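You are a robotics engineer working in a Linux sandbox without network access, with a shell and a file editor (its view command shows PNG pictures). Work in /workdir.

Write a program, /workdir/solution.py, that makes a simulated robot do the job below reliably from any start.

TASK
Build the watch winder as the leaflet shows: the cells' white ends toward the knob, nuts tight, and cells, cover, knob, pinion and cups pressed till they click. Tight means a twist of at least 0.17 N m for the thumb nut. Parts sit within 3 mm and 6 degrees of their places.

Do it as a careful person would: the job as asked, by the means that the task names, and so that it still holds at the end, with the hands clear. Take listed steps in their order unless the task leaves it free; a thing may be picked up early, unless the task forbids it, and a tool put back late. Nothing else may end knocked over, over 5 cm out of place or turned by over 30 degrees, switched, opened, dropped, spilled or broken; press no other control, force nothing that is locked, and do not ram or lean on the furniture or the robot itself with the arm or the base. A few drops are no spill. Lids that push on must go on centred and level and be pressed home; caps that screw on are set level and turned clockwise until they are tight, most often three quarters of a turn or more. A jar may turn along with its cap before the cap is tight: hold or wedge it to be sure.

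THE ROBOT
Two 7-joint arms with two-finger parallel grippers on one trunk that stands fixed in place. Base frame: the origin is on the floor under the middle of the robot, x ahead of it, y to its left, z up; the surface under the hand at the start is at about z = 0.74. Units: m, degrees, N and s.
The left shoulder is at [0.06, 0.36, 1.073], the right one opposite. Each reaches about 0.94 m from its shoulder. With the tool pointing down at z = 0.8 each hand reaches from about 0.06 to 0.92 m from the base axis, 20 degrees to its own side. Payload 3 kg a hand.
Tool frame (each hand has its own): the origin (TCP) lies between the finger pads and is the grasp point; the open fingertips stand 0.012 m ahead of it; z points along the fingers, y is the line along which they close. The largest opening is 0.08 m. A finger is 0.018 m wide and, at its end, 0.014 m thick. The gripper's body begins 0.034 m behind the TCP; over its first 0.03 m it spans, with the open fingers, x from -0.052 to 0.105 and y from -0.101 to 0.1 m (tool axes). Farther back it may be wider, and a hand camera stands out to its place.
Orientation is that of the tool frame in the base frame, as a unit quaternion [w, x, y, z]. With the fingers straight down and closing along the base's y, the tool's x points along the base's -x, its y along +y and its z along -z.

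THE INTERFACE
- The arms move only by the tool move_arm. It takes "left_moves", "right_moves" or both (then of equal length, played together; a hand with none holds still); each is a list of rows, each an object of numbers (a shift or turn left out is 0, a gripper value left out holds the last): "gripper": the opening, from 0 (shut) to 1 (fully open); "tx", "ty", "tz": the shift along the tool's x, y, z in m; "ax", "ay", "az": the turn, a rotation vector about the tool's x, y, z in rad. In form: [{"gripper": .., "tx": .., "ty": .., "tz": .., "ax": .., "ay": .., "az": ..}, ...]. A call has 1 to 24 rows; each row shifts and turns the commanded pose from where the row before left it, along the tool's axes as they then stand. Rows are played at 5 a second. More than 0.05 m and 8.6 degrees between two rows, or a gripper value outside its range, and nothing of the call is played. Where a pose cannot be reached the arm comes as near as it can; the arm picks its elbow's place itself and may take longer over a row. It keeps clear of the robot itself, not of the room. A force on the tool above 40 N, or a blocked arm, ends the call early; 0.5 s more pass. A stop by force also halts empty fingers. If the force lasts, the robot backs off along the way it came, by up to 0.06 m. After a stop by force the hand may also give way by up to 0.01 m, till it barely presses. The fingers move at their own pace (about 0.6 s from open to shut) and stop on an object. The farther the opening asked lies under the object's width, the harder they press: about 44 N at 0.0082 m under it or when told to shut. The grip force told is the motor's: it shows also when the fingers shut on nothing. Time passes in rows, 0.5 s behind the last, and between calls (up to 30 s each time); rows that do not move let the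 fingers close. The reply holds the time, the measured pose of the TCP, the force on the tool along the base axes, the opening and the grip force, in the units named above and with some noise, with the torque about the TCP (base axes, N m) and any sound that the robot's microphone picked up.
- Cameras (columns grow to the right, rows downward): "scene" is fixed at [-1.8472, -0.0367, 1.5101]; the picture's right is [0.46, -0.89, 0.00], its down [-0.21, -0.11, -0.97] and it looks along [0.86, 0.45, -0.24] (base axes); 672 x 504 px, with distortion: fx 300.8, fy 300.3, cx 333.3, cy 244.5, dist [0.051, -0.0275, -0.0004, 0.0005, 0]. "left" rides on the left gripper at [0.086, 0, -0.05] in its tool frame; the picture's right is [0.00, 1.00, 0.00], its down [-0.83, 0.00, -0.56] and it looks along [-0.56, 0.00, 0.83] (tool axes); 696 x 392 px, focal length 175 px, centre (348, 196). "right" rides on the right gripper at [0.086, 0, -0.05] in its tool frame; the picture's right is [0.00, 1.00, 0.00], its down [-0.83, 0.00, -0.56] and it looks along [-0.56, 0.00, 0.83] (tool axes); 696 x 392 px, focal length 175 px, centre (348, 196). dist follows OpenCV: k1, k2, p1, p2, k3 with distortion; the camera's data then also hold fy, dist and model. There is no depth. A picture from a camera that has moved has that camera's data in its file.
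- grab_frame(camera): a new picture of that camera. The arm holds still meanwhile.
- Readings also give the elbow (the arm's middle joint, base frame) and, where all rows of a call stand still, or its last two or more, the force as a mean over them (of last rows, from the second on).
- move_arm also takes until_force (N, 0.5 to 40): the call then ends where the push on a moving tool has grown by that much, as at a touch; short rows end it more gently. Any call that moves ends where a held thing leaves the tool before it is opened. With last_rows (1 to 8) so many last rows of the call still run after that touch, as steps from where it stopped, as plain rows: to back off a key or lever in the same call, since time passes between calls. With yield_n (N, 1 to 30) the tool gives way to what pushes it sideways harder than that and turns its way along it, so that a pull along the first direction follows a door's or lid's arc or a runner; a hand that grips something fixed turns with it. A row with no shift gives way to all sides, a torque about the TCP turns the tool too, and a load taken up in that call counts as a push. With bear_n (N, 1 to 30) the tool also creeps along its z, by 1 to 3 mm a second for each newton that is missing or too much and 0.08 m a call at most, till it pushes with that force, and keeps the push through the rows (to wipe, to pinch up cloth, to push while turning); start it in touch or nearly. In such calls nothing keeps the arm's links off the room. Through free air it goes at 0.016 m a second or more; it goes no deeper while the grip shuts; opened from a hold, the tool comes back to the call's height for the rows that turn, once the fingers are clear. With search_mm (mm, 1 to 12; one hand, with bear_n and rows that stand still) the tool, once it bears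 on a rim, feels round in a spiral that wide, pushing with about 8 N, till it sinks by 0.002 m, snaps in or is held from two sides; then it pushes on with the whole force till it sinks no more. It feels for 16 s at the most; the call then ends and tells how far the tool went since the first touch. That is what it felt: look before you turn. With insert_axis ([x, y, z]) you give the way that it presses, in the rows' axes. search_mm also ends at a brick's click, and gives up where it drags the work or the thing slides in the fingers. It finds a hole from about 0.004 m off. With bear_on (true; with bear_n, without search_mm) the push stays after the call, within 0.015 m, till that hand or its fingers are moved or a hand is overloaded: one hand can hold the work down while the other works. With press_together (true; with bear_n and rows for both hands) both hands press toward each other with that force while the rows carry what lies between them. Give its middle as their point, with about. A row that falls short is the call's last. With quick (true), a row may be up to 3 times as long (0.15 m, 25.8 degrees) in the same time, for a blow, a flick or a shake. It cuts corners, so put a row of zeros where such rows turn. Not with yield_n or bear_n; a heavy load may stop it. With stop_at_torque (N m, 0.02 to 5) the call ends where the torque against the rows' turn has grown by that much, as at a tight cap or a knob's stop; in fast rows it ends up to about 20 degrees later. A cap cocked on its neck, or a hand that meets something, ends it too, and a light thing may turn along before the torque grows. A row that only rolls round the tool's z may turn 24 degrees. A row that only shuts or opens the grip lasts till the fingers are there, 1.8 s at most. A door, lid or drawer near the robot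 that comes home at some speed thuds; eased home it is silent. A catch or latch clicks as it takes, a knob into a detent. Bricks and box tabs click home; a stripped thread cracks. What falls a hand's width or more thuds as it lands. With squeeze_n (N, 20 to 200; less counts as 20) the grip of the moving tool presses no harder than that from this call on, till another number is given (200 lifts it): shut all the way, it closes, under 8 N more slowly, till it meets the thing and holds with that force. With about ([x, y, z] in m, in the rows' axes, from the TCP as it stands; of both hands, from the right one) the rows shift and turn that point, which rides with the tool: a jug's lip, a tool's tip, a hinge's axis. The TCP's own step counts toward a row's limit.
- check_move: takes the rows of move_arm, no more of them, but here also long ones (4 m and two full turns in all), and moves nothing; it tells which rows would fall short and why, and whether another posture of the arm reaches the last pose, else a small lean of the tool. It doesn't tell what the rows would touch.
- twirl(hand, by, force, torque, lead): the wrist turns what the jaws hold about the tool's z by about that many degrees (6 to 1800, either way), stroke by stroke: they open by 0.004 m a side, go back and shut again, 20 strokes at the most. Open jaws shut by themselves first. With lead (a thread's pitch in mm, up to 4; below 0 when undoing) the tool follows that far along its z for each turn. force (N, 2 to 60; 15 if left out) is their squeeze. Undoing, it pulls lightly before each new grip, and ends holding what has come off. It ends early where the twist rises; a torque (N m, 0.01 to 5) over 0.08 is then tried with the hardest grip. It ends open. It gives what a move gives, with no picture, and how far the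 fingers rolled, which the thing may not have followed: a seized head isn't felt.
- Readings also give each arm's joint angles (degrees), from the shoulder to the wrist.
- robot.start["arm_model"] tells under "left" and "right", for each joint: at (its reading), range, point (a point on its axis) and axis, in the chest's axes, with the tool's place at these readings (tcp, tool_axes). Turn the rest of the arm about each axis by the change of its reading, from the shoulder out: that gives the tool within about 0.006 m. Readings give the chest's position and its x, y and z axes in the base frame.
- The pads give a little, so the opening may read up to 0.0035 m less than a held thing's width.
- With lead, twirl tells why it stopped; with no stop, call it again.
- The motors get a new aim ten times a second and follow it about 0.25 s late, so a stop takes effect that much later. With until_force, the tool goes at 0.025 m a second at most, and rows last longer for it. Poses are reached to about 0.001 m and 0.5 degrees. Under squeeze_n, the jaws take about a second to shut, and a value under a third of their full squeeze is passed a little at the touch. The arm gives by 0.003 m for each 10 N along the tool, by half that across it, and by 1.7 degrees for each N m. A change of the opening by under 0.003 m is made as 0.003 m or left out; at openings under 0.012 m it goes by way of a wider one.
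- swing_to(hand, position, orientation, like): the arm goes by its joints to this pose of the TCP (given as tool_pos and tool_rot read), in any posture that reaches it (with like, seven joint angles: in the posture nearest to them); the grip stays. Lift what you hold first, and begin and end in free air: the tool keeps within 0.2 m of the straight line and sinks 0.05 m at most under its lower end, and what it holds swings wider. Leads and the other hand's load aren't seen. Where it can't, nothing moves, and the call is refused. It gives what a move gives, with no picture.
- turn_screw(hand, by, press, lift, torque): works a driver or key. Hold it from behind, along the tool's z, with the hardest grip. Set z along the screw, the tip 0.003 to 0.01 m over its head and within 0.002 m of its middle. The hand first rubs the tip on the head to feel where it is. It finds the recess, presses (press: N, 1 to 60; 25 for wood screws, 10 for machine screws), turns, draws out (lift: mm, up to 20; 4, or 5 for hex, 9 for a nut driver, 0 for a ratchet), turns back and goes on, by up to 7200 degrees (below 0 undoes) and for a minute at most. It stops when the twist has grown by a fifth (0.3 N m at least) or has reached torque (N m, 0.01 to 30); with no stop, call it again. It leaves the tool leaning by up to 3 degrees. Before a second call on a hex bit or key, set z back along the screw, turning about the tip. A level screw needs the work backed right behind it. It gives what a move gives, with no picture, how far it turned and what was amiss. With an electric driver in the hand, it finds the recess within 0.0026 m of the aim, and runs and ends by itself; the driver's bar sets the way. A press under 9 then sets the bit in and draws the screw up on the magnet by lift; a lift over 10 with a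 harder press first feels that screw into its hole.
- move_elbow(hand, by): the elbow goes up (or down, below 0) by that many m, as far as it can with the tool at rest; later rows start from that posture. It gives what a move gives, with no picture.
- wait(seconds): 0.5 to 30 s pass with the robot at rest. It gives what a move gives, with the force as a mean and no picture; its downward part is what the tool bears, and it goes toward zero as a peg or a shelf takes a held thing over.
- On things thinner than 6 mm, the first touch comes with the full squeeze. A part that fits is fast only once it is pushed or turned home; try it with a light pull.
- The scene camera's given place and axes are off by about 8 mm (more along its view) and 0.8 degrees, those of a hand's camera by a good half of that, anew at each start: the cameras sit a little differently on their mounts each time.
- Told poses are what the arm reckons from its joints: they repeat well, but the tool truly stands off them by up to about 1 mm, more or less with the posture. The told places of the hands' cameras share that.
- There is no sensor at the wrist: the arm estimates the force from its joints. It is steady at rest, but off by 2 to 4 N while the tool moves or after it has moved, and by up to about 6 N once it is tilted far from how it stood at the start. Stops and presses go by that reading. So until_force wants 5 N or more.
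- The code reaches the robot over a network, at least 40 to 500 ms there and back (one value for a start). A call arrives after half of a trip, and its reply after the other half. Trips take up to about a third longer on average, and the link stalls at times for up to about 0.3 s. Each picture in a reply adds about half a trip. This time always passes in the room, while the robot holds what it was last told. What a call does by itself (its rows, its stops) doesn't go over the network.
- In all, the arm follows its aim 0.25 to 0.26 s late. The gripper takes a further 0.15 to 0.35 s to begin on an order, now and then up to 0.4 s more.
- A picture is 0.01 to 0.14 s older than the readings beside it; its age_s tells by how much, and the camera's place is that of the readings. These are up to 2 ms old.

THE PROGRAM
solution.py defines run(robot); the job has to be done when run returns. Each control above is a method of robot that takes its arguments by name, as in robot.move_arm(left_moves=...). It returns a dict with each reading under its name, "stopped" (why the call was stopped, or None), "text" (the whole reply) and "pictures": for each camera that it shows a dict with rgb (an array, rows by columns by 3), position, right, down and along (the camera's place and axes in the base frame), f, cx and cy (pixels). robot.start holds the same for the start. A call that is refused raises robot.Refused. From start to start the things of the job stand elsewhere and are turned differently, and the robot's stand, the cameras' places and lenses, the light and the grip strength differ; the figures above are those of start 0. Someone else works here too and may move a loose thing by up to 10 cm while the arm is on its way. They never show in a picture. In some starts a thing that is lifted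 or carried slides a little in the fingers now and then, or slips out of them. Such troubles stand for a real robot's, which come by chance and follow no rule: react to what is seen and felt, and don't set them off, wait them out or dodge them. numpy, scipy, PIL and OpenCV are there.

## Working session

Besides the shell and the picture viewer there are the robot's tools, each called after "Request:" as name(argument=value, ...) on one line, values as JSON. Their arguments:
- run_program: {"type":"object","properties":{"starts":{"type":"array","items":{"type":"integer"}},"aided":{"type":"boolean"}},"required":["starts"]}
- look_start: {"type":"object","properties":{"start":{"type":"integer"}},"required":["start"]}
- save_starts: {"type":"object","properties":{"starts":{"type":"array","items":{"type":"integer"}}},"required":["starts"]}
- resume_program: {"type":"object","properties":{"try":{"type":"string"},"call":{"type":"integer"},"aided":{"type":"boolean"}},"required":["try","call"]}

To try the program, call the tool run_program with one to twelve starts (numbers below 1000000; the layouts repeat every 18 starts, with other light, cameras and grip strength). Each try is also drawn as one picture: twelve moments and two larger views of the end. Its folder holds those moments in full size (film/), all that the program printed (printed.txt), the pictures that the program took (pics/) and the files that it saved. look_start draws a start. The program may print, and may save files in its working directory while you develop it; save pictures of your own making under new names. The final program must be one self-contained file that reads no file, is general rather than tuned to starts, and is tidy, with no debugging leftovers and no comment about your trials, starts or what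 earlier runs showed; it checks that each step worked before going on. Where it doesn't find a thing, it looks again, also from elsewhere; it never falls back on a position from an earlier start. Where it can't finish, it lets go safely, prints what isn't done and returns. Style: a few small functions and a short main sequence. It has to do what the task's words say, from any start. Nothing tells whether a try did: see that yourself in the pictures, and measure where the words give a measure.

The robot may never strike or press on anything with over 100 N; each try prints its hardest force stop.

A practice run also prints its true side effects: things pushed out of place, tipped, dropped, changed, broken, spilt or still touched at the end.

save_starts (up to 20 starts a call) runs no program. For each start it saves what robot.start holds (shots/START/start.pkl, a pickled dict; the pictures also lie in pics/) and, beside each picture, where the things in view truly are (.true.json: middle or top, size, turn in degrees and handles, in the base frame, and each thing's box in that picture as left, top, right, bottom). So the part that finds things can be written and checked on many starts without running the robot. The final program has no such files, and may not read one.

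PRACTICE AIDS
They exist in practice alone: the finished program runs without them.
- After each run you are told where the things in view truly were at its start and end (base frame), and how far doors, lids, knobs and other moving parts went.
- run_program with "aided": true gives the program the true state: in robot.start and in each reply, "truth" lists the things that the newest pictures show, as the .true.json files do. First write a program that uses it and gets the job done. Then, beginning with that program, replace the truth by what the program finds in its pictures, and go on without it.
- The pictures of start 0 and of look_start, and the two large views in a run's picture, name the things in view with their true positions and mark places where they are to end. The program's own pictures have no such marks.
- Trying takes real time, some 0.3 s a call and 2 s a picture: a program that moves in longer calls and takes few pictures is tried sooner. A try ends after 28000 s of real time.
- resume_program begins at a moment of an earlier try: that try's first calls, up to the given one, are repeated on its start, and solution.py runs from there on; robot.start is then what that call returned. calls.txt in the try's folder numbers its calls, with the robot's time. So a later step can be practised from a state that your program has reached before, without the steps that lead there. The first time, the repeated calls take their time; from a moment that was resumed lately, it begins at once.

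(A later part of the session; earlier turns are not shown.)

```bash
cd /workdir; ls; wc -l src/*.py; cat dev/build.sh
```

```text
dev
pics
runs
shots
solution.py
src
start0
tools_truth.py
truth_all.txt
  142 src/a_geometry.py
  197 src/b_parts.py
  130 src/c_edges.py
  154 src/c_search.py
   68 src/c_tumble.py
  140 src/d_arm.py
  263 src/e_bench.py
  187 src/f_plans.py
  320 src/g_steps.py
 1601 total
#!/bin/sh
# build.sh [extra files]: solution.py = src + extras
cd /workdir && cat src/*.py "$@" > solution.py && python3 -c "import ast;ast.parse(open('/workdir/solution.py').read())" && wc -l solution.py
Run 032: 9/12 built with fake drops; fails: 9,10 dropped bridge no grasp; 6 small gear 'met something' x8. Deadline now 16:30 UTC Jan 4
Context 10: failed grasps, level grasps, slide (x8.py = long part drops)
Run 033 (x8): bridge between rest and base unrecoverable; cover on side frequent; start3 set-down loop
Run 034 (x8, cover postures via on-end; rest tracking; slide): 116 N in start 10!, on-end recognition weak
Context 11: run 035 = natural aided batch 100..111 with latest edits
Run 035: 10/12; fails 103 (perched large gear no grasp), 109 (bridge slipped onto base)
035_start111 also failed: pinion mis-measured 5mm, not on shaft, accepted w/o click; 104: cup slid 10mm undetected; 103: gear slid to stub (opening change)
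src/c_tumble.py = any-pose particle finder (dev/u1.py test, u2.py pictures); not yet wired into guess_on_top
```

```bash
cd /workdir; cat src/a_geometry.py src/b_parts.py
```

```text
"""Builds the watch winder in the order of its leaflet, guided by the hand cameras, force and sound."""
import itertools
from copy import copy
from dataclasses import dataclass
from functools import lru_cache

import cv2
import numpy as np
from numpy.lib.stride_tricks import sliding_window_view
from scipy.ndimage import median_filter
from scipy.spatial import cKDTree
from scipy.spatial.transform import Rotation
from scipy.stats import siegelslopes

MM = 0.001
TABLE = 0.74
DOWN = np.diag([-1.0, 1.0, -1.0])


class Trouble(Exception):
    """A step did not work."""


# ---------------------------------------------------------------- poses and solids

def pose(position=(0, 0, 0), yaw=0.0, turn=None):
    """A 4 x 4 pose from a position and a yaw in degrees, or a rotation matrix."""
    result = np.eye(4)
    result[:3, :3] = Rotation.from_euler("z", yaw, degrees=True).as_matrix() if turn is None else turn
    result[:3, 3] = position
    return result


def carry(frame, points):
    return np.asarray(points) @ frame[:3, :3].T + frame[:3, 3]


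def yaw_of(frame):
    return np.degrees(np.arctan2(frame[1, 0] - frame[0, 1], frame[0, 0] + frame[1, 1]))


def raised(frame, height):
    return pose((0, 0, height)) @ frame


def at_height(frame, height):
    return raised(frame, height - frame[2, 3])


def levelled(frame):
    return pose(frame[:3, 3], yaw_of(frame))


def apart(first, second):
    """The level distance between two poses."""
    return np.linalg.norm((first - second)[:2, 3])


def alike(first, second, turn=0.1):
    """Whether two poses are within a few mm and a turn (rad) of each other."""
    return apart(first, second) < 6 * MM and abs(first - second).max() < turn


def wrap(angle, period=360):
    return (angle + period / 2) % period - period / 2


def unit(vectors):
    return vectors / np.maximum(np.linalg.norm(vectors, axis=-1, keepdims=True), 1e-12)


class Solid:
    """A convex solid between two rings of corners (mm), with points along its edges.

    `edges` says which of them a camera can make out: l(ow ring), h(igh ring), s(ides).
    """

    def __init__(self, low, high, edges="lhs"):
        low, high = np.array(low, float) * MM, np.array(high, float) * MM
        self.corners = np.vstack([low, high])
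        along = np.roll(low, -1, 0) - low
        top = unit(np.cross(along[0], along[1]))
        sides = unit(np.cross(along, high - low))
        self.normals = np.vstack([sides, -top, top])
        self.offsets = (self.normals * np.vstack([low, low[0], high[0]])).sum(1)
        rows = []
        for i in range(len(low)):
            lines = {"l": (low[i - 1], low[i], -top, True), "h": (high[i - 1], high[i], top, True),
                     "s": (low[i], high[i], sides[i], len(low) < 8)}
            for start, end, face, sharp in (lines[key] for key in edges):
                count = int(np.clip(np.linalg.norm(end - start) / (2 * MM), 1, 60))
                rows += [[*(start + (end - start) * (k + 0.5) / count), *unit(end - start), *sides[i - 1], *face, sharp]
                         for k in range(count)]
        self.edges = np.array(rows).reshape(-1, 13)
        lines = zip([*low, *high, *low], [*np.roll(low, 1, 0), *np.roll(high, 1, 0), *high])
        self.cloud = np.vstack([self.corners.mean(0), *[np.linspace(a, b, int(np.linalg.norm(b - a) / (10 * MM)) + 1, False) for a, b in lines]])

    def moved(self, frame, edges="lhs"):
        return Solid(*np.split(carry(frame, self.corners) / MM, 2), edges)

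    def holds(self, points, margin):
        return (points @ self.normals.T < self.offsets + margin).all(-1)

    def hides(self, points, eye, margin):
        """Whether the lines from the points to the eye pass through the solid."""
        gap = self.offsets + margin - points @ self.normals.T
        rate = (eye - points) @ self.normals.T
        reach = gap / np.where(abs(rate) < 1e-12, 1e-12, rate)
        enter = np.where(rate < 0, reach, 0).max(1)
        leave = np.where(rate >= 0, reach, 1).min(1)
        return enter < leave


def box(length, width, z0, z1, x=0, y=0, edges="lhs"):
    ring = [(x + a * length / 2, y + b * width / 2) for a, b in ((1, -1), (1, 1), (-1, 1), (-1, -1))]
    return Solid([(*c, z0) for c in ring], [(*c, z1) for c in ring], edges)


def circle(diameter):
    angles = np.linspace(0, 2 * np.pi, 40 if diameter > 20 else 24, endpoint=False)
    return np.stack([np.cos(angles), np.sin(angles)], 1) * diameter / 2


def disc(diameter, z0, z1, x=0, y=0, edges="lhs"):
    ring = circle(diameter) + (x, y)
    return Solid([(*c, z0) for c in ring], [(*c, z1) for c in ring], edges)


def mark(diameter, z, x=0, y=0):
    """The rim of a hole or dial in a top face."""
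    return disc(diameter, z - 0.01, z, x, y, "h")


def bore(diameter):
    """The rim of a hole in the underside."""
    return disc(diameter, 0, 0.01, edges="l")


def rod(diameter, x0, x1):
    """A cylinder that lies along x."""
    ring = circle(diameter) + (0, diameter / 2)
    return Solid([(x0, *c) for c in ring], [(x1, *c) for c in ring])


# ---------------------------------------------------------------- the things of the job

@dataclass(eq=False)
class Kind:
    """A shape, its colours from above, the turn after which it repeats (0: round) and the TCP's height in a grasp."""

    name: str
    solids: list
    patches: list = ()
    period: int = 0
    grip: float = 0
    shiny: bool = False
    tilt: float = 0

    def __post_init__(self):
        self.upright, self.turn, self.postures = self, np.eye(4), [self]
        self.edges = np.vstack([solid.edges for solid in self.solids])
        self.corners = np.vstack([solid.corners for solid in self.solids])
        self.cloud = np.vstack([solid.cloud for solid in self.solids])
        self.size = np.linalg.norm(self.corners, axis=1).max()
        self.height = self.corners[:, 2].max()
        self.stress = np.float32([1, 1, 0.1 if self.shiny else 0.5])
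        self.middle = (self.corners.min(0) + self.corners.max(0)) / 2
        self.long, self.tall = np.ptp(self.corners[:, :2]) > 0.1, self.height > 0.1
        self.round = bool(self.patches) and len(self.patches[0][1].corners) > 8 and self.tilt % 180 == 0

    def width(self, axis):
        """The width that fingers meet when they close along the axis."""
        return np.ptp(np.vstack([s.corners for s in self.solids if s.corners[:, 2].max() > (self.grip - 12) * MM]) @ axis)


@dataclass(eq=False)
class Thing:
    kind: Kind
    pose: np.ndarray
    halo: float = -0.15 * MM  # how far beyond its faces it counts as hiding others

    @property
    def place(self):
        return self.pose[:3, 3]

    @property
    def perched(self):
        """Whether it lies on or against something else than it was laid out on."""
        return self.kind is not BRIDGE and (self.place[2] > TABLE + 2 * MM or self.pose[2, 2] < 0.998)

    def hides(self, points, eye):
        inverse = np.linalg.inv(self.pose)
        points, eye = carry(inverse, points), carry(inverse, eye)
        hidden = np.zeros(len(points), bool)
        if (np.linalg.norm(np.cross(unit(eye - points), eye), axis=1) < self.kind.size).any():
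            for solid in self.kind.solids:
                hidden |= solid.hides(points, eye, self.halo)
        return hidden

    def touches(self, other, margin):
        if np.linalg.norm(self.place - other.place) > self.kind.size + other.kind.size + margin:
            return False
        for outer, inner in ((self, other), (other, self)):
            points = carry(np.linalg.inv(outer.pose) @ inner.pose, inner.kind.cloud)
            points = points[np.linalg.norm(points, axis=1) < outer.kind.size + margin]
            if len(points) and any(solid.holds(points, margin).any() for solid in outer.kind.solids):
                return True
        return False


@lru_cache
def hand_shape(opening):
    """The gripper in the tool's frame, at an opening in whole mm."""
    solids = [HOUSING.solids[0]]
    for side in (1, -1):
        rings = [[(x * wide, side * opening / 2 + (side + y) * thick / 2, z) for x, y in ((1, -1), (1, 1), (-1, 1), (-1, -1))]
                 for wide, thick, z in ((13, 30, -34), (10, 15, 13))]
        solids.append(Solid(*rings, edges=""))
    return Kind("hand", solids)


def add_toppled(kind, *tilts, roll=0, yaw=0, period=360):
    """Adds the ways in which a kind lies after tipping about x, each with its origin under its widest part."""
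    for tilt in tilts:
        turn = pose(turn=Rotation.from_euler("xzx", (roll, yaw, tilt), degrees=True).as_matrix())
        corners, waist = carry(turn, kind.corners), carry(turn, (0, 0, min(kind.solids[0].corners[-1, 2] - 2 * MM, 14.5 * MM)))
        turn[:3, 3] = -(corners[:, 0].min() + corners[:, 0].max()) / 2, -waist[1], -corners[:, 2].min()
        grip = max(15, (waist[2] + turn[2, 3]) / MM, np.ptp(corners[:, 2]) / MM - 29)
        lying = Kind(kind.name, [solid.moved(turn) for solid in kind.solids], [(colour, solid.moved(turn)) for colour, solid in kind.patches],
                     kind.period if tilt == 180 else period, grip, kind.shiny, tilt)
        lying.upright, lying.turn = kind, turn
        kind.postures.append(lying)


def in_posture(thing):
    """The same thing, described by that of its postures to which it lies nearest."""
    kind = thing.kind.upright
    rolls = range(0, 360, 2 if kind is CELL else 180 if kind in (BRIDGE, SPACER) else 360)
    twins = Rotation.from_euler("xz", list(itertools.product(rolls, range(0, 360, 2 if kind.round else kind.period))), degrees=True).as_matrix()
    frame = thing.pose @ thing.kind.turn
    levelness = frame[2, :3] @ twins @ np.transpose([posture.turn[2, :3] for posture in kind.postures])
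    twin, posture = np.unravel_index(levelness.round(5).argmax(), levelness.shape)
    twin, posture = twins[twin], kind.postures[posture]
    return Thing(posture, frame @ pose(kind.middle - twin @ kind.middle, turn=twin) @ np.linalg.inv(posture.turn))


def settled(kind, place):
    """How a thing that is let go on the table in this pose comes to rest."""
    thing = in_posture(Thing(kind, place))
    return Thing(thing.kind, at_height(levelled(thing.pose), TABLE))


def mirrored(make):
    return [make(side) for side in (1, -1)]


# Colours beside the table's, as logarithms: red over green, green over blue, lightness.
DARK, BLACK, STEEL, CREAM = (0.15, 0.1, -0.9), (0.1, 0.1, -1.2), (0.14, 0.11, 0.15), (0.17, 0.18, 0.3)
GOLD, BROWN, WOOD, WINE = (0.35, 0.82, -0.15), (0.48, 0.34, -0.53), (0.4, 0.48, -0.1), (0.68, 0.04, -0.86)
RED, GREEN, BLUE = (0.95, 0.27, -0.3), (-0.38, 0.4, -0.36), (0.0, -0.15, -0.25)

CAMERA_PROFILE = (-53, -100), (-53, -46), (-43, -33), (72, -33), (104, -55), (107, -100)
HOUSING = Kind("gripper and camera", [box(70, 210, -100, -33, edges=""),
                                      Solid(*[[(x, y, z) for x, z in CAMERA_PROFILE] for y in (-27, 27)], edges="")])
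BASE = Kind("base", [box(223.9, 110, 3.7, 21.7),
                     *mirrored(lambda s: disc(6, 22, 70, 98 * s, 20, "")),
                     *mirrored(lambda s: disc(14, 22, 36, 52 * s, 20, "")),
                     *mirrored(lambda s: disc(6, 36, 58, 52 * s, 20, "")),
                     *mirrored(lambda s: disc(6, 22, 45, 17.5 * s, 20, "")),
                     *mirrored(lambda s: box(4, 21, 22, 36, 57 * s, -38, "")),
                     box(6, 21, 22, 36, 0, -38, ""), box(110, 21, 22, 24, 0, -38, ""), disc(6, 22, 32, 86, -38, "")],
            [(DARK, box(224, 110, 0, 22)), ((0.1, 0.1, -0.2), box(116, 21, 0, 22, 0, -38))], 360, 24)
SHOULDERS = mirrored(lambda s: mark(14, 36, 52 * s, 20))
FITTINGS = Kind("fittings of the base", [*SHOULDERS, box(21, 25, 21.6, 21.7, 0, 20, "h"), box(118, 21, 22, 24, 0, -38, "h"),
                                         *mirrored(lambda s: box(4, 21, 22, 36, 57 * s, -38, "h"))])
BASE_IN_DETAIL = Kind("base", [*BASE.solids, *SHOULDERS, *mirrored(lambda s: mark(5, 70, 98 * s, 20)),
                               *mirrored(lambda s: mark(6, 58, 52 * s, 20))])
CELL = Kind("cell", [rod(13.7, -24.5, 12.5), rod(13.7, 12.5, 24.3)],
            [(GREEN, box(49, 14, 0, 8)), (CREAM, box(12, 14, 0, 14, 18.5))], 360, 13)
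COVER = Kind("cover", [box(124.8, 28.3, 0, 20.3), box(119, 22.5, 0, 0.01, edges="l")], [(BROWN, box(125, 28, 0, 20))], 180, 20)
KNOB = Kind("knob", [disc(24, 0, 14, edges="lh"), disc(21.5, 14, 16, edges="h"), bore(7)], [(STEEL, disc(23, 0, 16))], 0, 18, shiny=True)
MOTOR = Kind("motor", [box(20, 24, 0, 21.5, edges=""), box(20, 24, 21.5, 25, edges="h"), disc(3, 25, 38, edges="")],
             [(STEEL, box(20, 24, 0, 25)), (RED, box(20, 24, 21.5, 25))], 180, 30)
PINION = Kind("pinion", [disc(16.4, 0, 8), disc(12, 8, 14, edges="hs"), mark(3, 14), bore(3)], [(RED, disc(16, 0, 10))], 0, 13.5)
SMALL_GEAR = Kind("small gear", [disc(20, 0, 5), disc(12, 5, 13, edges="hs"), mark(4, 13), bore(4)],
                  [(CREAM, disc(18, 0, 9)), ((0.15, 0.15, -0.2), mark(4, 13))], 0, 19)
LARGE_GEAR = Kind("large gear", [disc(48.6, 0, 5), disc(15.3, 5, 23, edges="s"), disc(9.6, 23, 32, edges="hs")],
                  [(GOLD, disc(48, 0, 5))], 0, 22)
SPACER = Kind("spacer", [disc(16, 0, 29), mark(7.7, 29), bore(7.7)], [(STEEL, disc(16, 0, 29)), (BLACK, mark(7.7, 29))], 0, 27)
BRIDGE = Kind("bridge", [box(215.8, 31.7, 0, 6), box(60.4, 18.4, 5.99, 6, edges="h"),
                         *mirrored(lambda s: mark(7.4, 6, 98 * s)), *mirrored(lambda s: mark(17.7, 6, 52 * s))],
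              [(GOLD, box(216, 32, 0, 20)), (BROWN, box(60, 18, 0, 6))], 180, 13)
NUT = Kind("thumb nut", [disc(23.8, 4, 13), disc(12, 0, 4, edges="l"), mark(6.2, 13), bore(6.2)],
           [(GOLD, disc(24, 0, 13)), (DARK, mark(6, 13))], 0, 14)
CUP = Kind("cup", [disc(57.8, 2, 27), mark(53, 27)], [(WINE, disc(58, 0, 20))], 0, 24)
WATCH = [disc(51.7, 0, 23, edges="ls"), disc(46, 23, 25, edges="h"), disc(38, 26, 37, edges="h"), mark(34.4, 37)]
GOLD_WATCH = Kind("gold watch", WATCH, [((0.2, 0.35, 0.05), disc(50, 0, 33)), (CREAM, disc(33, 0, 33))], 360, 30)
SILVER_WATCH = Kind("silver watch", WATCH, [((0.17, 0.18, 0), disc(50, 0, 35)), (BLUE, disc(33, 0, 35))], 360, 30)
CELL_REST = Kind("cell rest", [box(132, 28, 0, 7.8), *[box(6, 4, 7.8, 13, x, y, "") for x in (-56, -18, 18, 56) for y in (-9.7, 9.7)]],
                 [(WOOD, box(132, 28, 0, 8))], 180)
BRIDGE_REST = Kind("bridge rest", [box(162, 50, 0, 5), *mirrored(lambda s: box(14, 58, 0, 14, 72 * s))], [(WOOD, box(162, 52, 0, 6))], 180)
LEAFLET = Kind("leaflet", [Solid([(193, -226, 0), (193, 226, 0), (-3, 226, 0), (-3, -226, 0)],
                                 [(97, -226, 265), (97, 226, 265), (93, 226, 265), (93, -226, 265)])])
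WATCHES, SUPPORTS = (GOLD_WATCH, SILVER_WATCH), (BASE, CELL_REST, BRIDGE_REST, BRIDGE, COVER)
for part, tilts in ((KNOB, (90, 180)), (MOTOR, (90,)), (PINION, (103, 180, 90)), (SMALL_GEAR, (112, 180)), (LARGE_GEAR, (123,)),
                    (NUT, (90, 180)), (CUP, (90, 180))):
    add_toppled(part, *tilts)
add_toppled(SPACER, 90, period=180)
add_toppled(MOTOR, 90, yaw=90)
add_toppled(COVER, 90, 180, yaw=90)
add_toppled(COVER, 180, roll=90, yaw=90)
add_toppled(COVER, 180, roll=-90, yaw=90)
PARTS = [BRIDGE, COVER, CUP, LARGE_GEAR, GOLD_WATCH, SILVER_WATCH, CELL, MOTOR, NUT, PINION, SPACER, SMALL_GEAR, KNOB]


@dataclass(eq=False)
class Seat:
    """A part's place on the base (mm) and, as heights over that place, where its guide begins and where it first bears."""

    kind: Kind
    place: tuple
    guide: float
    stop: float = 0
    click: float = 0  # where a fingertip presses it till it clicks

    def on(self, base):
        return base @ pose(np.array(self.place) * MM)


SEATS = [*mirrored(lambda s: Seat(CELL, (29 * s, -38, 25), 10, 5.5, 14)),
         Seat(KNOB, (86, -38, 22), 10, 1.3, 16), Seat(COVER, (0, -38, 22), 15, 1.3, 21),
         Seat(MOTOR, (0, 20, 8), 14), Seat(PINION, (0, 20, 35), 11, 1.3, 14),
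         *mirrored(lambda s: Seat(SMALL_GEAR, (17.5 * s, 20, 36), 9.5)),
         *mirrored(lambda s: Seat(LARGE_GEAR, (52 * s, 20, 36), 22.5)),
         *mirrored(lambda s: Seat(SPACER, (98 * s, 20, 22), 47.5)),
         Seat(BRIDGE, (0, 20, 51), 19),
         *mirrored(lambda s: Seat(NUT, (98 * s, 20, 57), 13, 6)),
         *mirrored(lambda s: Seat(CUP, (52 * s, 20, 59), 9, 1.3, 12)),
         Seat(GOLD_WATCH, (-52, 20, 71), 15), Seat(SILVER_WATCH, (52, 20, 71), 15)]
```

```bash
cd /workdir; cat src/c_edges.py src/c_search.py src/c_tumble.py
```

```text
# ---------------------------------------------------------------- measuring by edges

class View:
    """A picture of a hand camera, with the hand as it stood."""

    def __init__(self, picture, arm):
        axes = np.stack([picture[key] for key in ("right", "down", "along")], 1)
        self.told = pose(picture["position"], turn=Rotation.from_matrix(axes).as_matrix())
        self.lens = np.array([[picture["f"], 0, picture["cx"] - 0.5], [0, picture["f"], picture["cy"] - 0.5], [0, 0, 1]])
        self.image = picture["rgb"]
        self.arm, self.tool = arm, arm.tool
        self.hand = Thing(hand_shape(round(arm.opening / MM)), arm.tool)

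    @property
    def camera(self):
        return self.told @ self.arm.mount

    def project(self, points):
        local = carry(np.linalg.inv(self.camera), points) @ self.lens.T
        return local[..., :2] / np.maximum(local[..., 2:], 1e-6)

    def frames(self, pixels, margin=4):
        return ((pixels > margin) & (pixels < np.array(self.image.shape[1::-1]) - 1 - margin)).all(-1)


def sample(image, pixels):
    pixels = np.clip(pixels, -9, 9999).astype(np.float32)
    return np.float32(cv2.remap(image, pixels[..., 0], pixels[..., 1], cv2.INTER_LINEAR, borderMode=cv2.BORDER_REPLICATE))


def outline(thing, view, blockers):
    """The edge points of a thing that the view shows, their pixels and the edges' normals there."""
    eye = view.camera[:3, 3]
    edges = thing.kind.edges
    sight = carry(np.linalg.inv(thing.pose), eye) - edges[:, :3]
    first, second = (sight * edges[:, 6:9]).sum(1) > 0, (sight * edges[:, 9:12]).sum(1) > 0
    edges = edges[(first ^ second) | (first & second & (edges[:, 12] > 0))]
    points, along = carry(thing.pose, edges[:, :3]), edges[:, 3:6] @ thing.pose[:3, :3].T
    seen = view.frames(view.project(points))
    for other in {thing, view.hand, *blockers}:
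        seen[seen] = ~other.hides(points[seen], eye)
    pixels = view.project(points[seen])
    normals = unit(view.project(points[seen] + along[seen] * 1e-4) - pixels) @ np.array([[0, -1], [1, 0]])
    return points[seen], pixels, normals


def edge_offsets(view, pixels, normals, reach):
    """How far along each normal the picture's nearest strong edge lies, and how clear it is."""
    steps = np.arange(-reach - 1, reach + 1.01, 0.25)
    lines = pixels[:, None] + normals[:, None] * steps[:, None]
    profile = sum(sample(view.image, lines + side * normals[:, None, ::-1] * (1, -1)) for side in (-0.8, 0, 0.8)) / 3
    slope = cv2.GaussianBlur(np.linalg.norm(profile[:, 6:] - profile[:, :-6], axis=2), (7, 1), 1.5)
    before, here, after, steps = slope[:, :-2], slope[:, 1:-1], slope[:, 2:], steps[4:-4]
    peaks = here * (here >= before) * (here > after)
    best = np.arange(len(pixels)), (peaks * np.exp(-0.5 * (steps / reach) ** 2)).argmax(1)
    shift = (before - after)[best] / np.minimum(2 * (before - 2 * here + after)[best], -1e-6)
    return steps[best[1]] + 0.25 * np.clip(shift, -1, 1), np.clip((peaks[best] - 5) / 20, 0, 1)


def twist(step):
    return pose(step[:3], turn=Rotation.from_rotvec(step[3:]).as_matrix())


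def edge_equations(thing, view, blockers, reach):
    """Per edge point: its offset, its clarity and how a twist of the thing or the camera moves it."""
    points, pixels, normals = outline(thing, view, blockers)
    if len(points) == 0:
        return np.zeros((0, 14))
    local = carry(np.linalg.inv(view.camera), points)
    lean = (normals * local[:, :2]).sum(1) / local[:, 2]
    by_camera = np.column_stack([normals, -lean]) * view.lens[0, 0] / local[:, 2:]
    by_thing = by_camera @ view.camera[:3, :3].T @ thing.pose[:3, :3]
    own = carry(np.linalg.inv(thing.pose), points)
    return np.column_stack([*edge_offsets(view, pixels, normals, reach), by_thing, np.cross(own, by_thing),
                            -by_camera, -np.cross(local, by_camera)])


def refine(things, views, play, blockers=(), reaches=(3, 2, 1.5), mount_play=(0, 0, 0, 0, 0, 0)):
    """Fits the things' poses, and on request the camera's mount, to the edges in the views.

    The plays are the expected errors in mm and degrees. Returns the share of edges that agree.
    """
    scale = np.tile(np.repeat([MM, np.pi / 180], 3), len(things) + 1) * np.concatenate([play] * len(things) + [mount_play])
    moved, agreement = np.zeros(len(scale)), 0.0
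    for reach in reaches:
        blocks = [np.vstack([edge_equations(thing, view, blockers, reach) for view in views]) for thing in things]
        offsets, clarity = np.vstack(blocks)[:, :2].T
        if len(offsets) < 10:
            return 0.0
        rows = np.vstack([np.hstack([np.kron(np.eye(len(things))[i], block[:, 2:8]), block[:, 8:]])
                          for i, block in enumerate(blocks)]) * scale
        step = np.zeros(len(scale))
        for width in reach * np.array([0.6, 0.4, 0.3, 0.25, 0.25, 0.25]):
            weights = clarity / (1 + ((rows @ step - offsets) / width) ** 2)
            step = np.linalg.solve(rows.T @ (rows * weights[:, None]) + np.eye(len(scale)), rows.T @ (weights * offsets) - moved)
        moved += step
        *shifts, mount_shift = (step * scale).reshape(-1, 6)
        for thing, shift in zip(things, shifts):
            thing.pose = thing.pose @ twist(shift)
        views[0].arm.mount = views[0].arm.mount @ twist(mount_shift)
        agreement = np.mean(clarity * (abs(rows @ step - offsets) < 0.8))
    return agreement


def evidence(thing, views, blockers):
    """How many more of a thing's edge points the views bear out than chance would."""
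    offsets, clarity = np.vstack([edge_equations(thing, view, blockers, 1.5) for view in views])[:, :2].T
    return (clarity * (abs(offsets) < 0.8) - 0.33).sum()


def best_fit(thing, views, blockers, reaches, play, shifts):
    """Fits a thing from its supposed pose and, lest the fit catch on a wrong edge, from shifted ones (mm); returns the agreement."""
    start, best, result = thing.pose, -1e6, 0.0
    for shift in [(0, 0, 0), *shifts]:
        trial = Thing(thing.kind, start @ pose(np.array(shift) * MM))
        agreement = refine([trial], views, play, blockers, reaches)
        rating = evidence(trial, views, blockers)
        if rating > best + 0.2 * abs(best) + 8:
            thing.pose, best, result = trial.pose, rating, agreement
        if result > 0.85:
            break
    return result


def measure(thing, views, blockers=(), reaches=(4, 2, 1.5)):
    """Fits the place of a thing whose height and slope are known."""
    play = 3, 3, 0, 0, 0, 0 if thing.kind.round or thing.kind.tall else 4
    return best_fit(thing, views, blockers, reaches, play, [(7, 0, 0), (-7, 0, 0), (0, 6, 0), (0, -6, 0), (14, 0, 0), (-14, 0, 0)])


# ---------------------------------------------------------------- finding by colour

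class Chart:
    """Views laid over each other as if seen from straight above, in colours relative to the table's."""

    def __init__(self, views, table=None, screens=(), low=(0.24, -0.72), high=(1.02, 0.64)):
        self.low, self.high = np.array(low), np.array(high)
        self.layers = {view: weighted_colours(view, table, screens) for view in views}

    def colours(self, height, grid):
        plane = np.array([[grid, 0, self.low[0]], [0, grid, self.low[1]], [0, 0, TABLE + height], [0, 0, 1]])
        total = sum(cv2.warpPerspective(layer, view.lens @ np.linalg.inv(view.camera)[:3] @ plane,
                                        np.int32((self.high - self.low) / grid), flags=cv2.INTER_LINEAR | cv2.WARP_INVERSE_MAP)
                    for view, layer in self.layers.items())
        return total[..., :3] / (total[..., 3:] + 1e-12), total[..., 3] > 0

    def table(self, grid=3 * MM):
        """The outline of the table top, and the leaflet: it stands where the bare top ends nearest."""
        colours, seen = self.colours(0, grid)
        bare = cv2.morphologyEx(np.uint8(seen & (np.linalg.norm(colours[..., :2], axis=2) < 0.14)), cv2.MORPH_OPEN, np.ones((5, 5)))
        rim = max(cv2.findContours(bare, cv2.RETR_EXTERNAL, cv2.CHAIN_APPROX_NONE)[0], key=cv2.contourArea)[:, 0]
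        bulky = cv2.morphologyEx(1 - bare, cv2.MORPH_OPEN, np.ones((55, 55)))
        bulky[:, :int((0.55 - self.low[0]) / grid)] = 0
        across = np.arange(rim[:, 1].min() + 20, rim[:, 1].max() - 20)
        ends = np.column_stack([(bare * (bulky.cumsum(1) == 0)).cumsum(1).argmax(1)[across], across]) * grid + self.low
        rows = int(0.42 / grid)
        foot = ends[np.convolve(ends[:, 0], np.ones(rows), "valid").argmin():][:rows]
        slope, offset = siegelslopes(foot[:, 0], foot[:, 1])
        middle = foot[:, 1].mean()
        leaflet = Thing(LEAFLET, pose((offset + slope * middle, middle, TABLE), -np.degrees(np.arctan(slope))))
        corners = cv2.boxPoints(cv2.minAreaRect(rim)) * grid + self.low
        return Solid(*[np.insert(corners, 2, z, 1) / MM for z in (0, 2)], edges=""), leaflet

    def matches(self, kind, claimed, count, level=0.0, rim=4):
        """The best places for a kind outside the claimed things, with a rim of bare table round it, as scores and things."""
        grid = 1.5 * MM if kind.round else np.clip(kind.size / 20, 3 * MM, 5 * MM)
        height = kind.middle[2] if kind.tilt else kind.patches[0][1].corners[-1, 2]
        colours = self.colours(level + height, grid)[0] * kind.stress
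        planes, energy = cv2.split(colours), (colours ** 2).sum(2)
        best, turn = np.zeros((2, *energy.shape), np.float32)
        for yaw in np.arange(0, 1 if kind.round else kind.period, np.degrees(2 * grid / kind.size)):
            paint, mask = template(kind, yaw, grid, rim)
            paint = paint * kind.stress
            overlap = sum(cv2.filter2D(plane, -1, paint[..., c]) for c, plane in enumerate(planes))
            score = 2 * overlap / ((paint ** 2).sum() + cv2.filter2D(energy, -1, mask))
            turn[score > best], best = yaw, np.maximum(best, score)
        for _ in range(count):
            for thing in claimed:
                hull = cv2.convexHull(np.int32((carry(thing.pose, thing.kind.corners)[:, :2] - self.low) / grid))
                cv2.polylines(cv2.fillConvexPoly(best, hull, 0), [hull], True, 0, int(np.ptp(kind.corners[:, :2], 0).min() * 0.8 / grid))
            row, column = np.unravel_index(best.argmax(), best.shape)
            place = *(self.low + grid * np.array([column, row])), TABLE + level + max(0, height - kind.height)
            claimed = [Thing(kind, pose(place, turn[row, column]))]
            yield best[row, column], claimed[0]

    def nearest(self, thing):
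        """The views of one camera that show a thing best."""
        views = sorted(self.layers, key=lambda view: np.linalg.norm(view.camera[:3, 3] - thing.place)
                       - view.frames(view.project(thing.place), 20))
        return [view for view in views[:4 if len(views) < 5 else 2] if view.arm is views[0].arm]

    def find(self, kind, claimed, count, least=0.25):
        """Up to so many things of a kind that match by their colours and by their edges."""
        rated = [(score * measure(thing, self.nearest(thing), reaches=(5, 3, 2, 1.5)), thing)
                 for score, thing in list(self.matches(kind, claimed, count + 4))]
        return [thing for rating, thing in sorted(rated, key=lambda pair: -pair[0])[:count] if rating > least]

    def guesses(self, kind, claimed):
        """Fits of a kind in each of its postures at the likeliest places on the table, as ratings and things."""
        rock = 2 * kind.long
        for spot in [spot for posture in kind.postures for _, spot in self.matches(posture, claimed, 3)]:
            for trial in [trial for height in {TABLE, spot.place[2]} for trial in turns_of(spot.kind, at_height(spot.pose, height))]:
                views = self.nearest(trial)
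                if trial.kind.long:
                    measure(trial, views, claimed, (16, 12, 8, 5, 3))
                refine([trial], views, (4, 4, rock, rock, rock, 0 if trial.kind.round else 10), claimed, (8, 5, 3, 2, 1.5))
                if not any(trial.touches(other, -3 * MM) for other in claimed):
                    yield evidence(trial, views, claimed), trial


def turns_of(kind, place):
    """A thing that lies on its side in all its turns about its middle; any other just as it is placed."""
    middle = pose(kind.middle * (1, 1, 0))
    return [Thing(kind, place @ middle @ pose(yaw=yaw) @ np.linalg.inv(middle)) for yaw in range(0, kind.period if kind.tilt % 180 else 1, 20)]


def weighted_colours(view, table, screens):
    """A view's colours times their weights, and the weights: highest straight under the camera."""
    eye = view.camera[:3, 3]
    pixels = np.indices(view.image.shape[:2])[::-1].transpose(1, 2, 0)
    rays = unit(np.insert(pixels, 2, 1, 2) @ (view.camera[:3, :3] @ np.linalg.inv(view.lens)).T)
    weight = np.float32(np.clip(-rays[..., 2], 0, 1) ** 10 / (eye[2] - TABLE) ** 2)
    if table:
        weight *= table.holds(eye + rays * (TABLE - eye[2]) / np.minimum(rays[..., 2:], -0.01), -12 * MM)
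    for thing in (view.hand, *screens):
        for solid in thing.kind.solids:
            points = carry(thing.pose, solid.cloud)
            points = points[(points - eye) @ view.camera[:3, 2] > 0.01]
            if len(points):
                hull = cv2.convexHull(np.int32(view.project(points).round()))
                cv2.polylines(cv2.fillConvexPoly(weight, hull, 0), [hull], True, 0, 4)
    spots = view.project(list(itertools.product(np.arange(0.5, 0.85, 0.01), np.arange(-0.55, 0.5, 0.01), [TABLE])))
    spots = spots[np.argsort(-sample(weight, spots[None])[0] * view.frames(spots))[:1200]]
    colours = np.log(np.float32(view.image) + 8)
    colours -= np.median(sample(colours, spots[None])[0], 0)
    return np.dstack([colours @ np.float32([[1, 0, 1 / 3], [-1, 1, 1 / 3], [0, -1, 1 / 3]]) * weight[..., None], weight])


def template(kind, yaw, grid, rim):
    """A kind's colours from above, and a mask of it with a rim of so many cells."""
    half = int(kind.size / grid) + 5
    paint = np.zeros((8 * half + 4, 8 * half + 4, 4), np.float32)
    for colour, solid in kind.patches:
        corners = carry(pose(yaw=yaw), solid.corners)[:, :2] / grid * 4 + 4 * half + 1.5
        cv2.fillConvexPoly(paint, cv2.convexHull(np.int32(corners * 16)), (*colour, 1), shift=4)
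    paint = cv2.resize(paint, None, fx=0.25, fy=0.25, interpolation=cv2.INTER_AREA)
    return paint[..., :3], np.float32(cv2.distanceTransform(np.uint8(paint[..., 3] < 0.5), cv2.DIST_L2, 3) <= rim)


def turn_to_front(base, views):
    """Turns the base end for end if its fittings are seen that way round."""
    nearest = sorted(views, key=lambda view: np.linalg.norm(view.camera[:3, 3] - base.place))[:3]
    base.pose = max((base.pose, base.pose @ pose(yaw=180)), key=lambda place: measure(Thing(FITTINGS, place), nearest, reaches=(1.5,)))


@lru_cache
def dial_patterns():
    """A dial's hands, name and hour marks at 2 px to the mm, one column for each degree of turn."""
    strokes = [((0, 0), (10.9, 7.1), 1), ((0, 0), (-7, 4.3), 1.2), ((-3.5, 5.7), (3.5, 5.7), 0.6),
               *[(12.7 * spoke, 16 * spoke, 0.6) for spoke in circle(2)[::2]]]
    inside, columns = np.hypot(*np.indices((65, 65)) - 32) < 31, []
    for yaw in range(360):
        paint = np.zeros((260, 260), np.float32)
        for *ends, strength in strokes:
            cv2.line(paint, *np.int32((ends @ pose(yaw=yaw)[:2, :2].T * 8 + 129.5) * 16), strength, 5, shift=4)
        paint = cv2.GaussianBlur(cv2.resize(paint, (65, 65), interpolation=cv2.INTER_AREA), (0, 0), 1.2)
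        paint -= cv2.GaussianBlur(paint, (0, 0), 4)
        columns.append(((paint - paint[inside].mean()) * inside).ravel())
    return np.transpose(columns)


def turn_to_crown(watch, views):
    """Sets a watch's x toward its crown, by the fine lines on its dial; tells whether that is beyond doubt."""
    across, scores = (np.indices((71, 71))[::-1].transpose(1, 2, 0) - 35) / 2, 0
    for view in views:
        grey = sample(view.image, view.project(carry(watch.pose, np.insert(across, 2, 37, 2) * MM))).sum(2)
        lines = (grey - median_filter(grey, 13)) * (1 if watch.kind is SILVER_WATCH else -1)
        lines = np.tanh(lines / (2 * lines[np.linalg.norm(across, axis=2) < 15.5].std() + 4))
        scores += (sliding_window_view(lines, (65, 65)).reshape(49, -1) @ dial_patterns()).max(0)
    yaw = scores.argmax()
    watch.pose = watch.pose @ pose(yaw=yaw)
    return scores[abs(wrap(np.arange(360) - yaw)) > 15].max() < min(0.86 * scores[yaw], scores[yaw] - 1)


# ---------------------------------------------------------------- finding a part in any pose

def cues(view, layer, known, blur):
    """Per pixel: the colour, and the edges that known things do not explain, as vectors at twice their angle."""
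    slopes = cv2.Sobel(view.image, cv2.CV_32F, 1, 0) + 1j * cv2.Sobel(view.image, cv2.CV_32F, 0, 1)
    edges, free = (slopes ** 2).sum(2), np.uint8(layer[..., 3] > 0)
    for column, row in np.vstack([outline(thing, view, known)[1] for thing in known]).round().astype(int):
        cv2.circle(free, (column, row), 2, 0, -1)
    edges *= free / (abs(edges) + 80 ** 2) * blur
    return cv2.GaussianBlur(np.dstack([layer[..., :3] / (layer[..., 3:] + 1e-30), edges.real, edges.imag]), (0, 0), blur)


def likeness(kind, turns, middles, pictures):
    """How well a kind's colours and outline agree with the pictures of cues, for many poses at once."""
    edges, inner = kind.edges, (kind.cloud[::len(kind.cloud) // 30 + 1] - kind.middle) * 0.75
    paint = np.tile(kind.patches[0][0], (len(inner), 1))
    for colour, solid in kind.patches:
        paint[solid.holds(inner + kind.middle, 0)] = colour
    paint, total = paint * kind.stress, 0
    for view, picture in pictures.items():
        def read(pixels):
            columns, rows = np.moveaxis(np.int32(np.clip(pixels + 0.5, 0, np.array(picture.shape[1::-1]) - 1)), -1, 0)
            return picture[rows, columns] * view.frames(pixels)[..., None]
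        colours = read(view.project(inner @ turns.transpose(0, 2, 1) + middles[:, None]))[..., :3] * kind.stress
        match = 2 * (colours * paint).sum(2) / (colours ** 2 + paint ** 2).sum(2)
        eyes = np.einsum("nji,nj->ni", turns, view.camera[:3, 3] - middles) + kind.middle
        first, second = (eyes @ normals.T > (edges[:, :3] * normals).sum(1) for normals in (edges[:, 6:9], edges[:, 9:12]))
        shown = np.flatnonzero((first ^ second) | (first & (edges[:, 12] > 0)))
        trial, point = np.divmod(shown[::len(shown) // (40 * len(turns)) + 1], len(edges))
        start, end = (view.project(np.einsum("nij,nj->ni", turns[trial], edges[point, :3] + step * edges[point, 3:6] - kind.middle) + middles[trial])
                      for step in (0, 1e-4))
        along = (unit(end - start) @ (1, -1j)) ** 2
        total += CW * (np.maximum(match, 0) ** 4).mean(1) - np.bincount(trial, (read(start)[:, 3:] @ (1, 1j) * along).real, len(turns)) / 40
    return total


def resting_heights(points, places, known, grid=2 * MM):
    """How high each set of points has to be lifted to lie on the table or on the known things."""
    relief = np.full((800, 800), TABLE, np.float32)
    for corners in sorted((carry(thing.pose, solid.corners) for thing in known for solid in thing.kind.solids), key=lambda c: c[:, 2].max()):
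        cv2.fillConvexPoly(relief, cv2.convexHull(np.int32(corners[:, :2] / grid + (0, 400))), corners[:, 2].max())
    columns, rows = np.moveaxis(np.int32((points[..., :2] + places[:, None]) / grid + (0, 400)) % 800, -1, 0)
    return (relief[rows, columns] - points[..., 2]).max(1)


def tumble(chart, kind, known, count=30000):
    """The likeliest of many poses in which a kind could lie within a chart: strewn at random, then improved by small steps."""
    chance, half = np.random.default_rng(0), count // 2
    postures = Rotation.from_matrix(chance.choice([posture.turn[:3, :3] @ kind.turn[:3, :3].T for posture in kind.upright.postures], count))
    slopes = Rotation.from_rotvec(chance.normal(0, np.repeat((0.1, 0.6), half)[:, None], (count, 3)))
    turns = (Rotation.from_rotvec(chance.uniform(0, (0, 0, 2 * np.pi), (count, 3))) * slopes * postures).as_matrix()
    places = chance.uniform(chart.low, chart.high, (count, 2))
    points = (kind.cloud[::len(kind.cloud) // 100 + 1] - kind.middle) @ turns.transpose(0, 2, 1)
    middles = np.column_stack([places, resting_heights(points, places, known) - chance.exponential(2 * MM, count)])
    for keep, blur, step in ((400, 4, 3 * MM), (100, 2.5, 1.5 * MM), (30, 1.5, 0.7 * MM)):
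        pictures = {view: cues(view, layer, known, blur) for view, layer in chart.layers.items()}
        scores = likeness(kind, turns, middles, pictures)
        turns, middles, scores = (values[np.argsort(-scores)[:keep]] for values in (turns, middles, scores))
        for _ in range(60):
            spins = Rotation.from_rotvec(chance.normal(0, step / np.hypot(*np.ptp(kind.corners, 0)[[[1, 0, 0], [2, 2, 1]]]) * 2, (keep, 3)))
            tried = turns @ spins.as_matrix(), middles + chance.normal(0, step, (keep, 3))
            rated = likeness(kind, *tried, pictures)
            better = rated > scores
            turns[better], middles[better], scores[better] = tried[0][better], tried[1][better], rated[better]
    return [(score / len(pictures), in_posture(Thing(kind, pose(middle - turn @ kind.middle, turn=turn)))) for turn, middle, score in zip(turns, middles, scores)]
CW = 0.5
```

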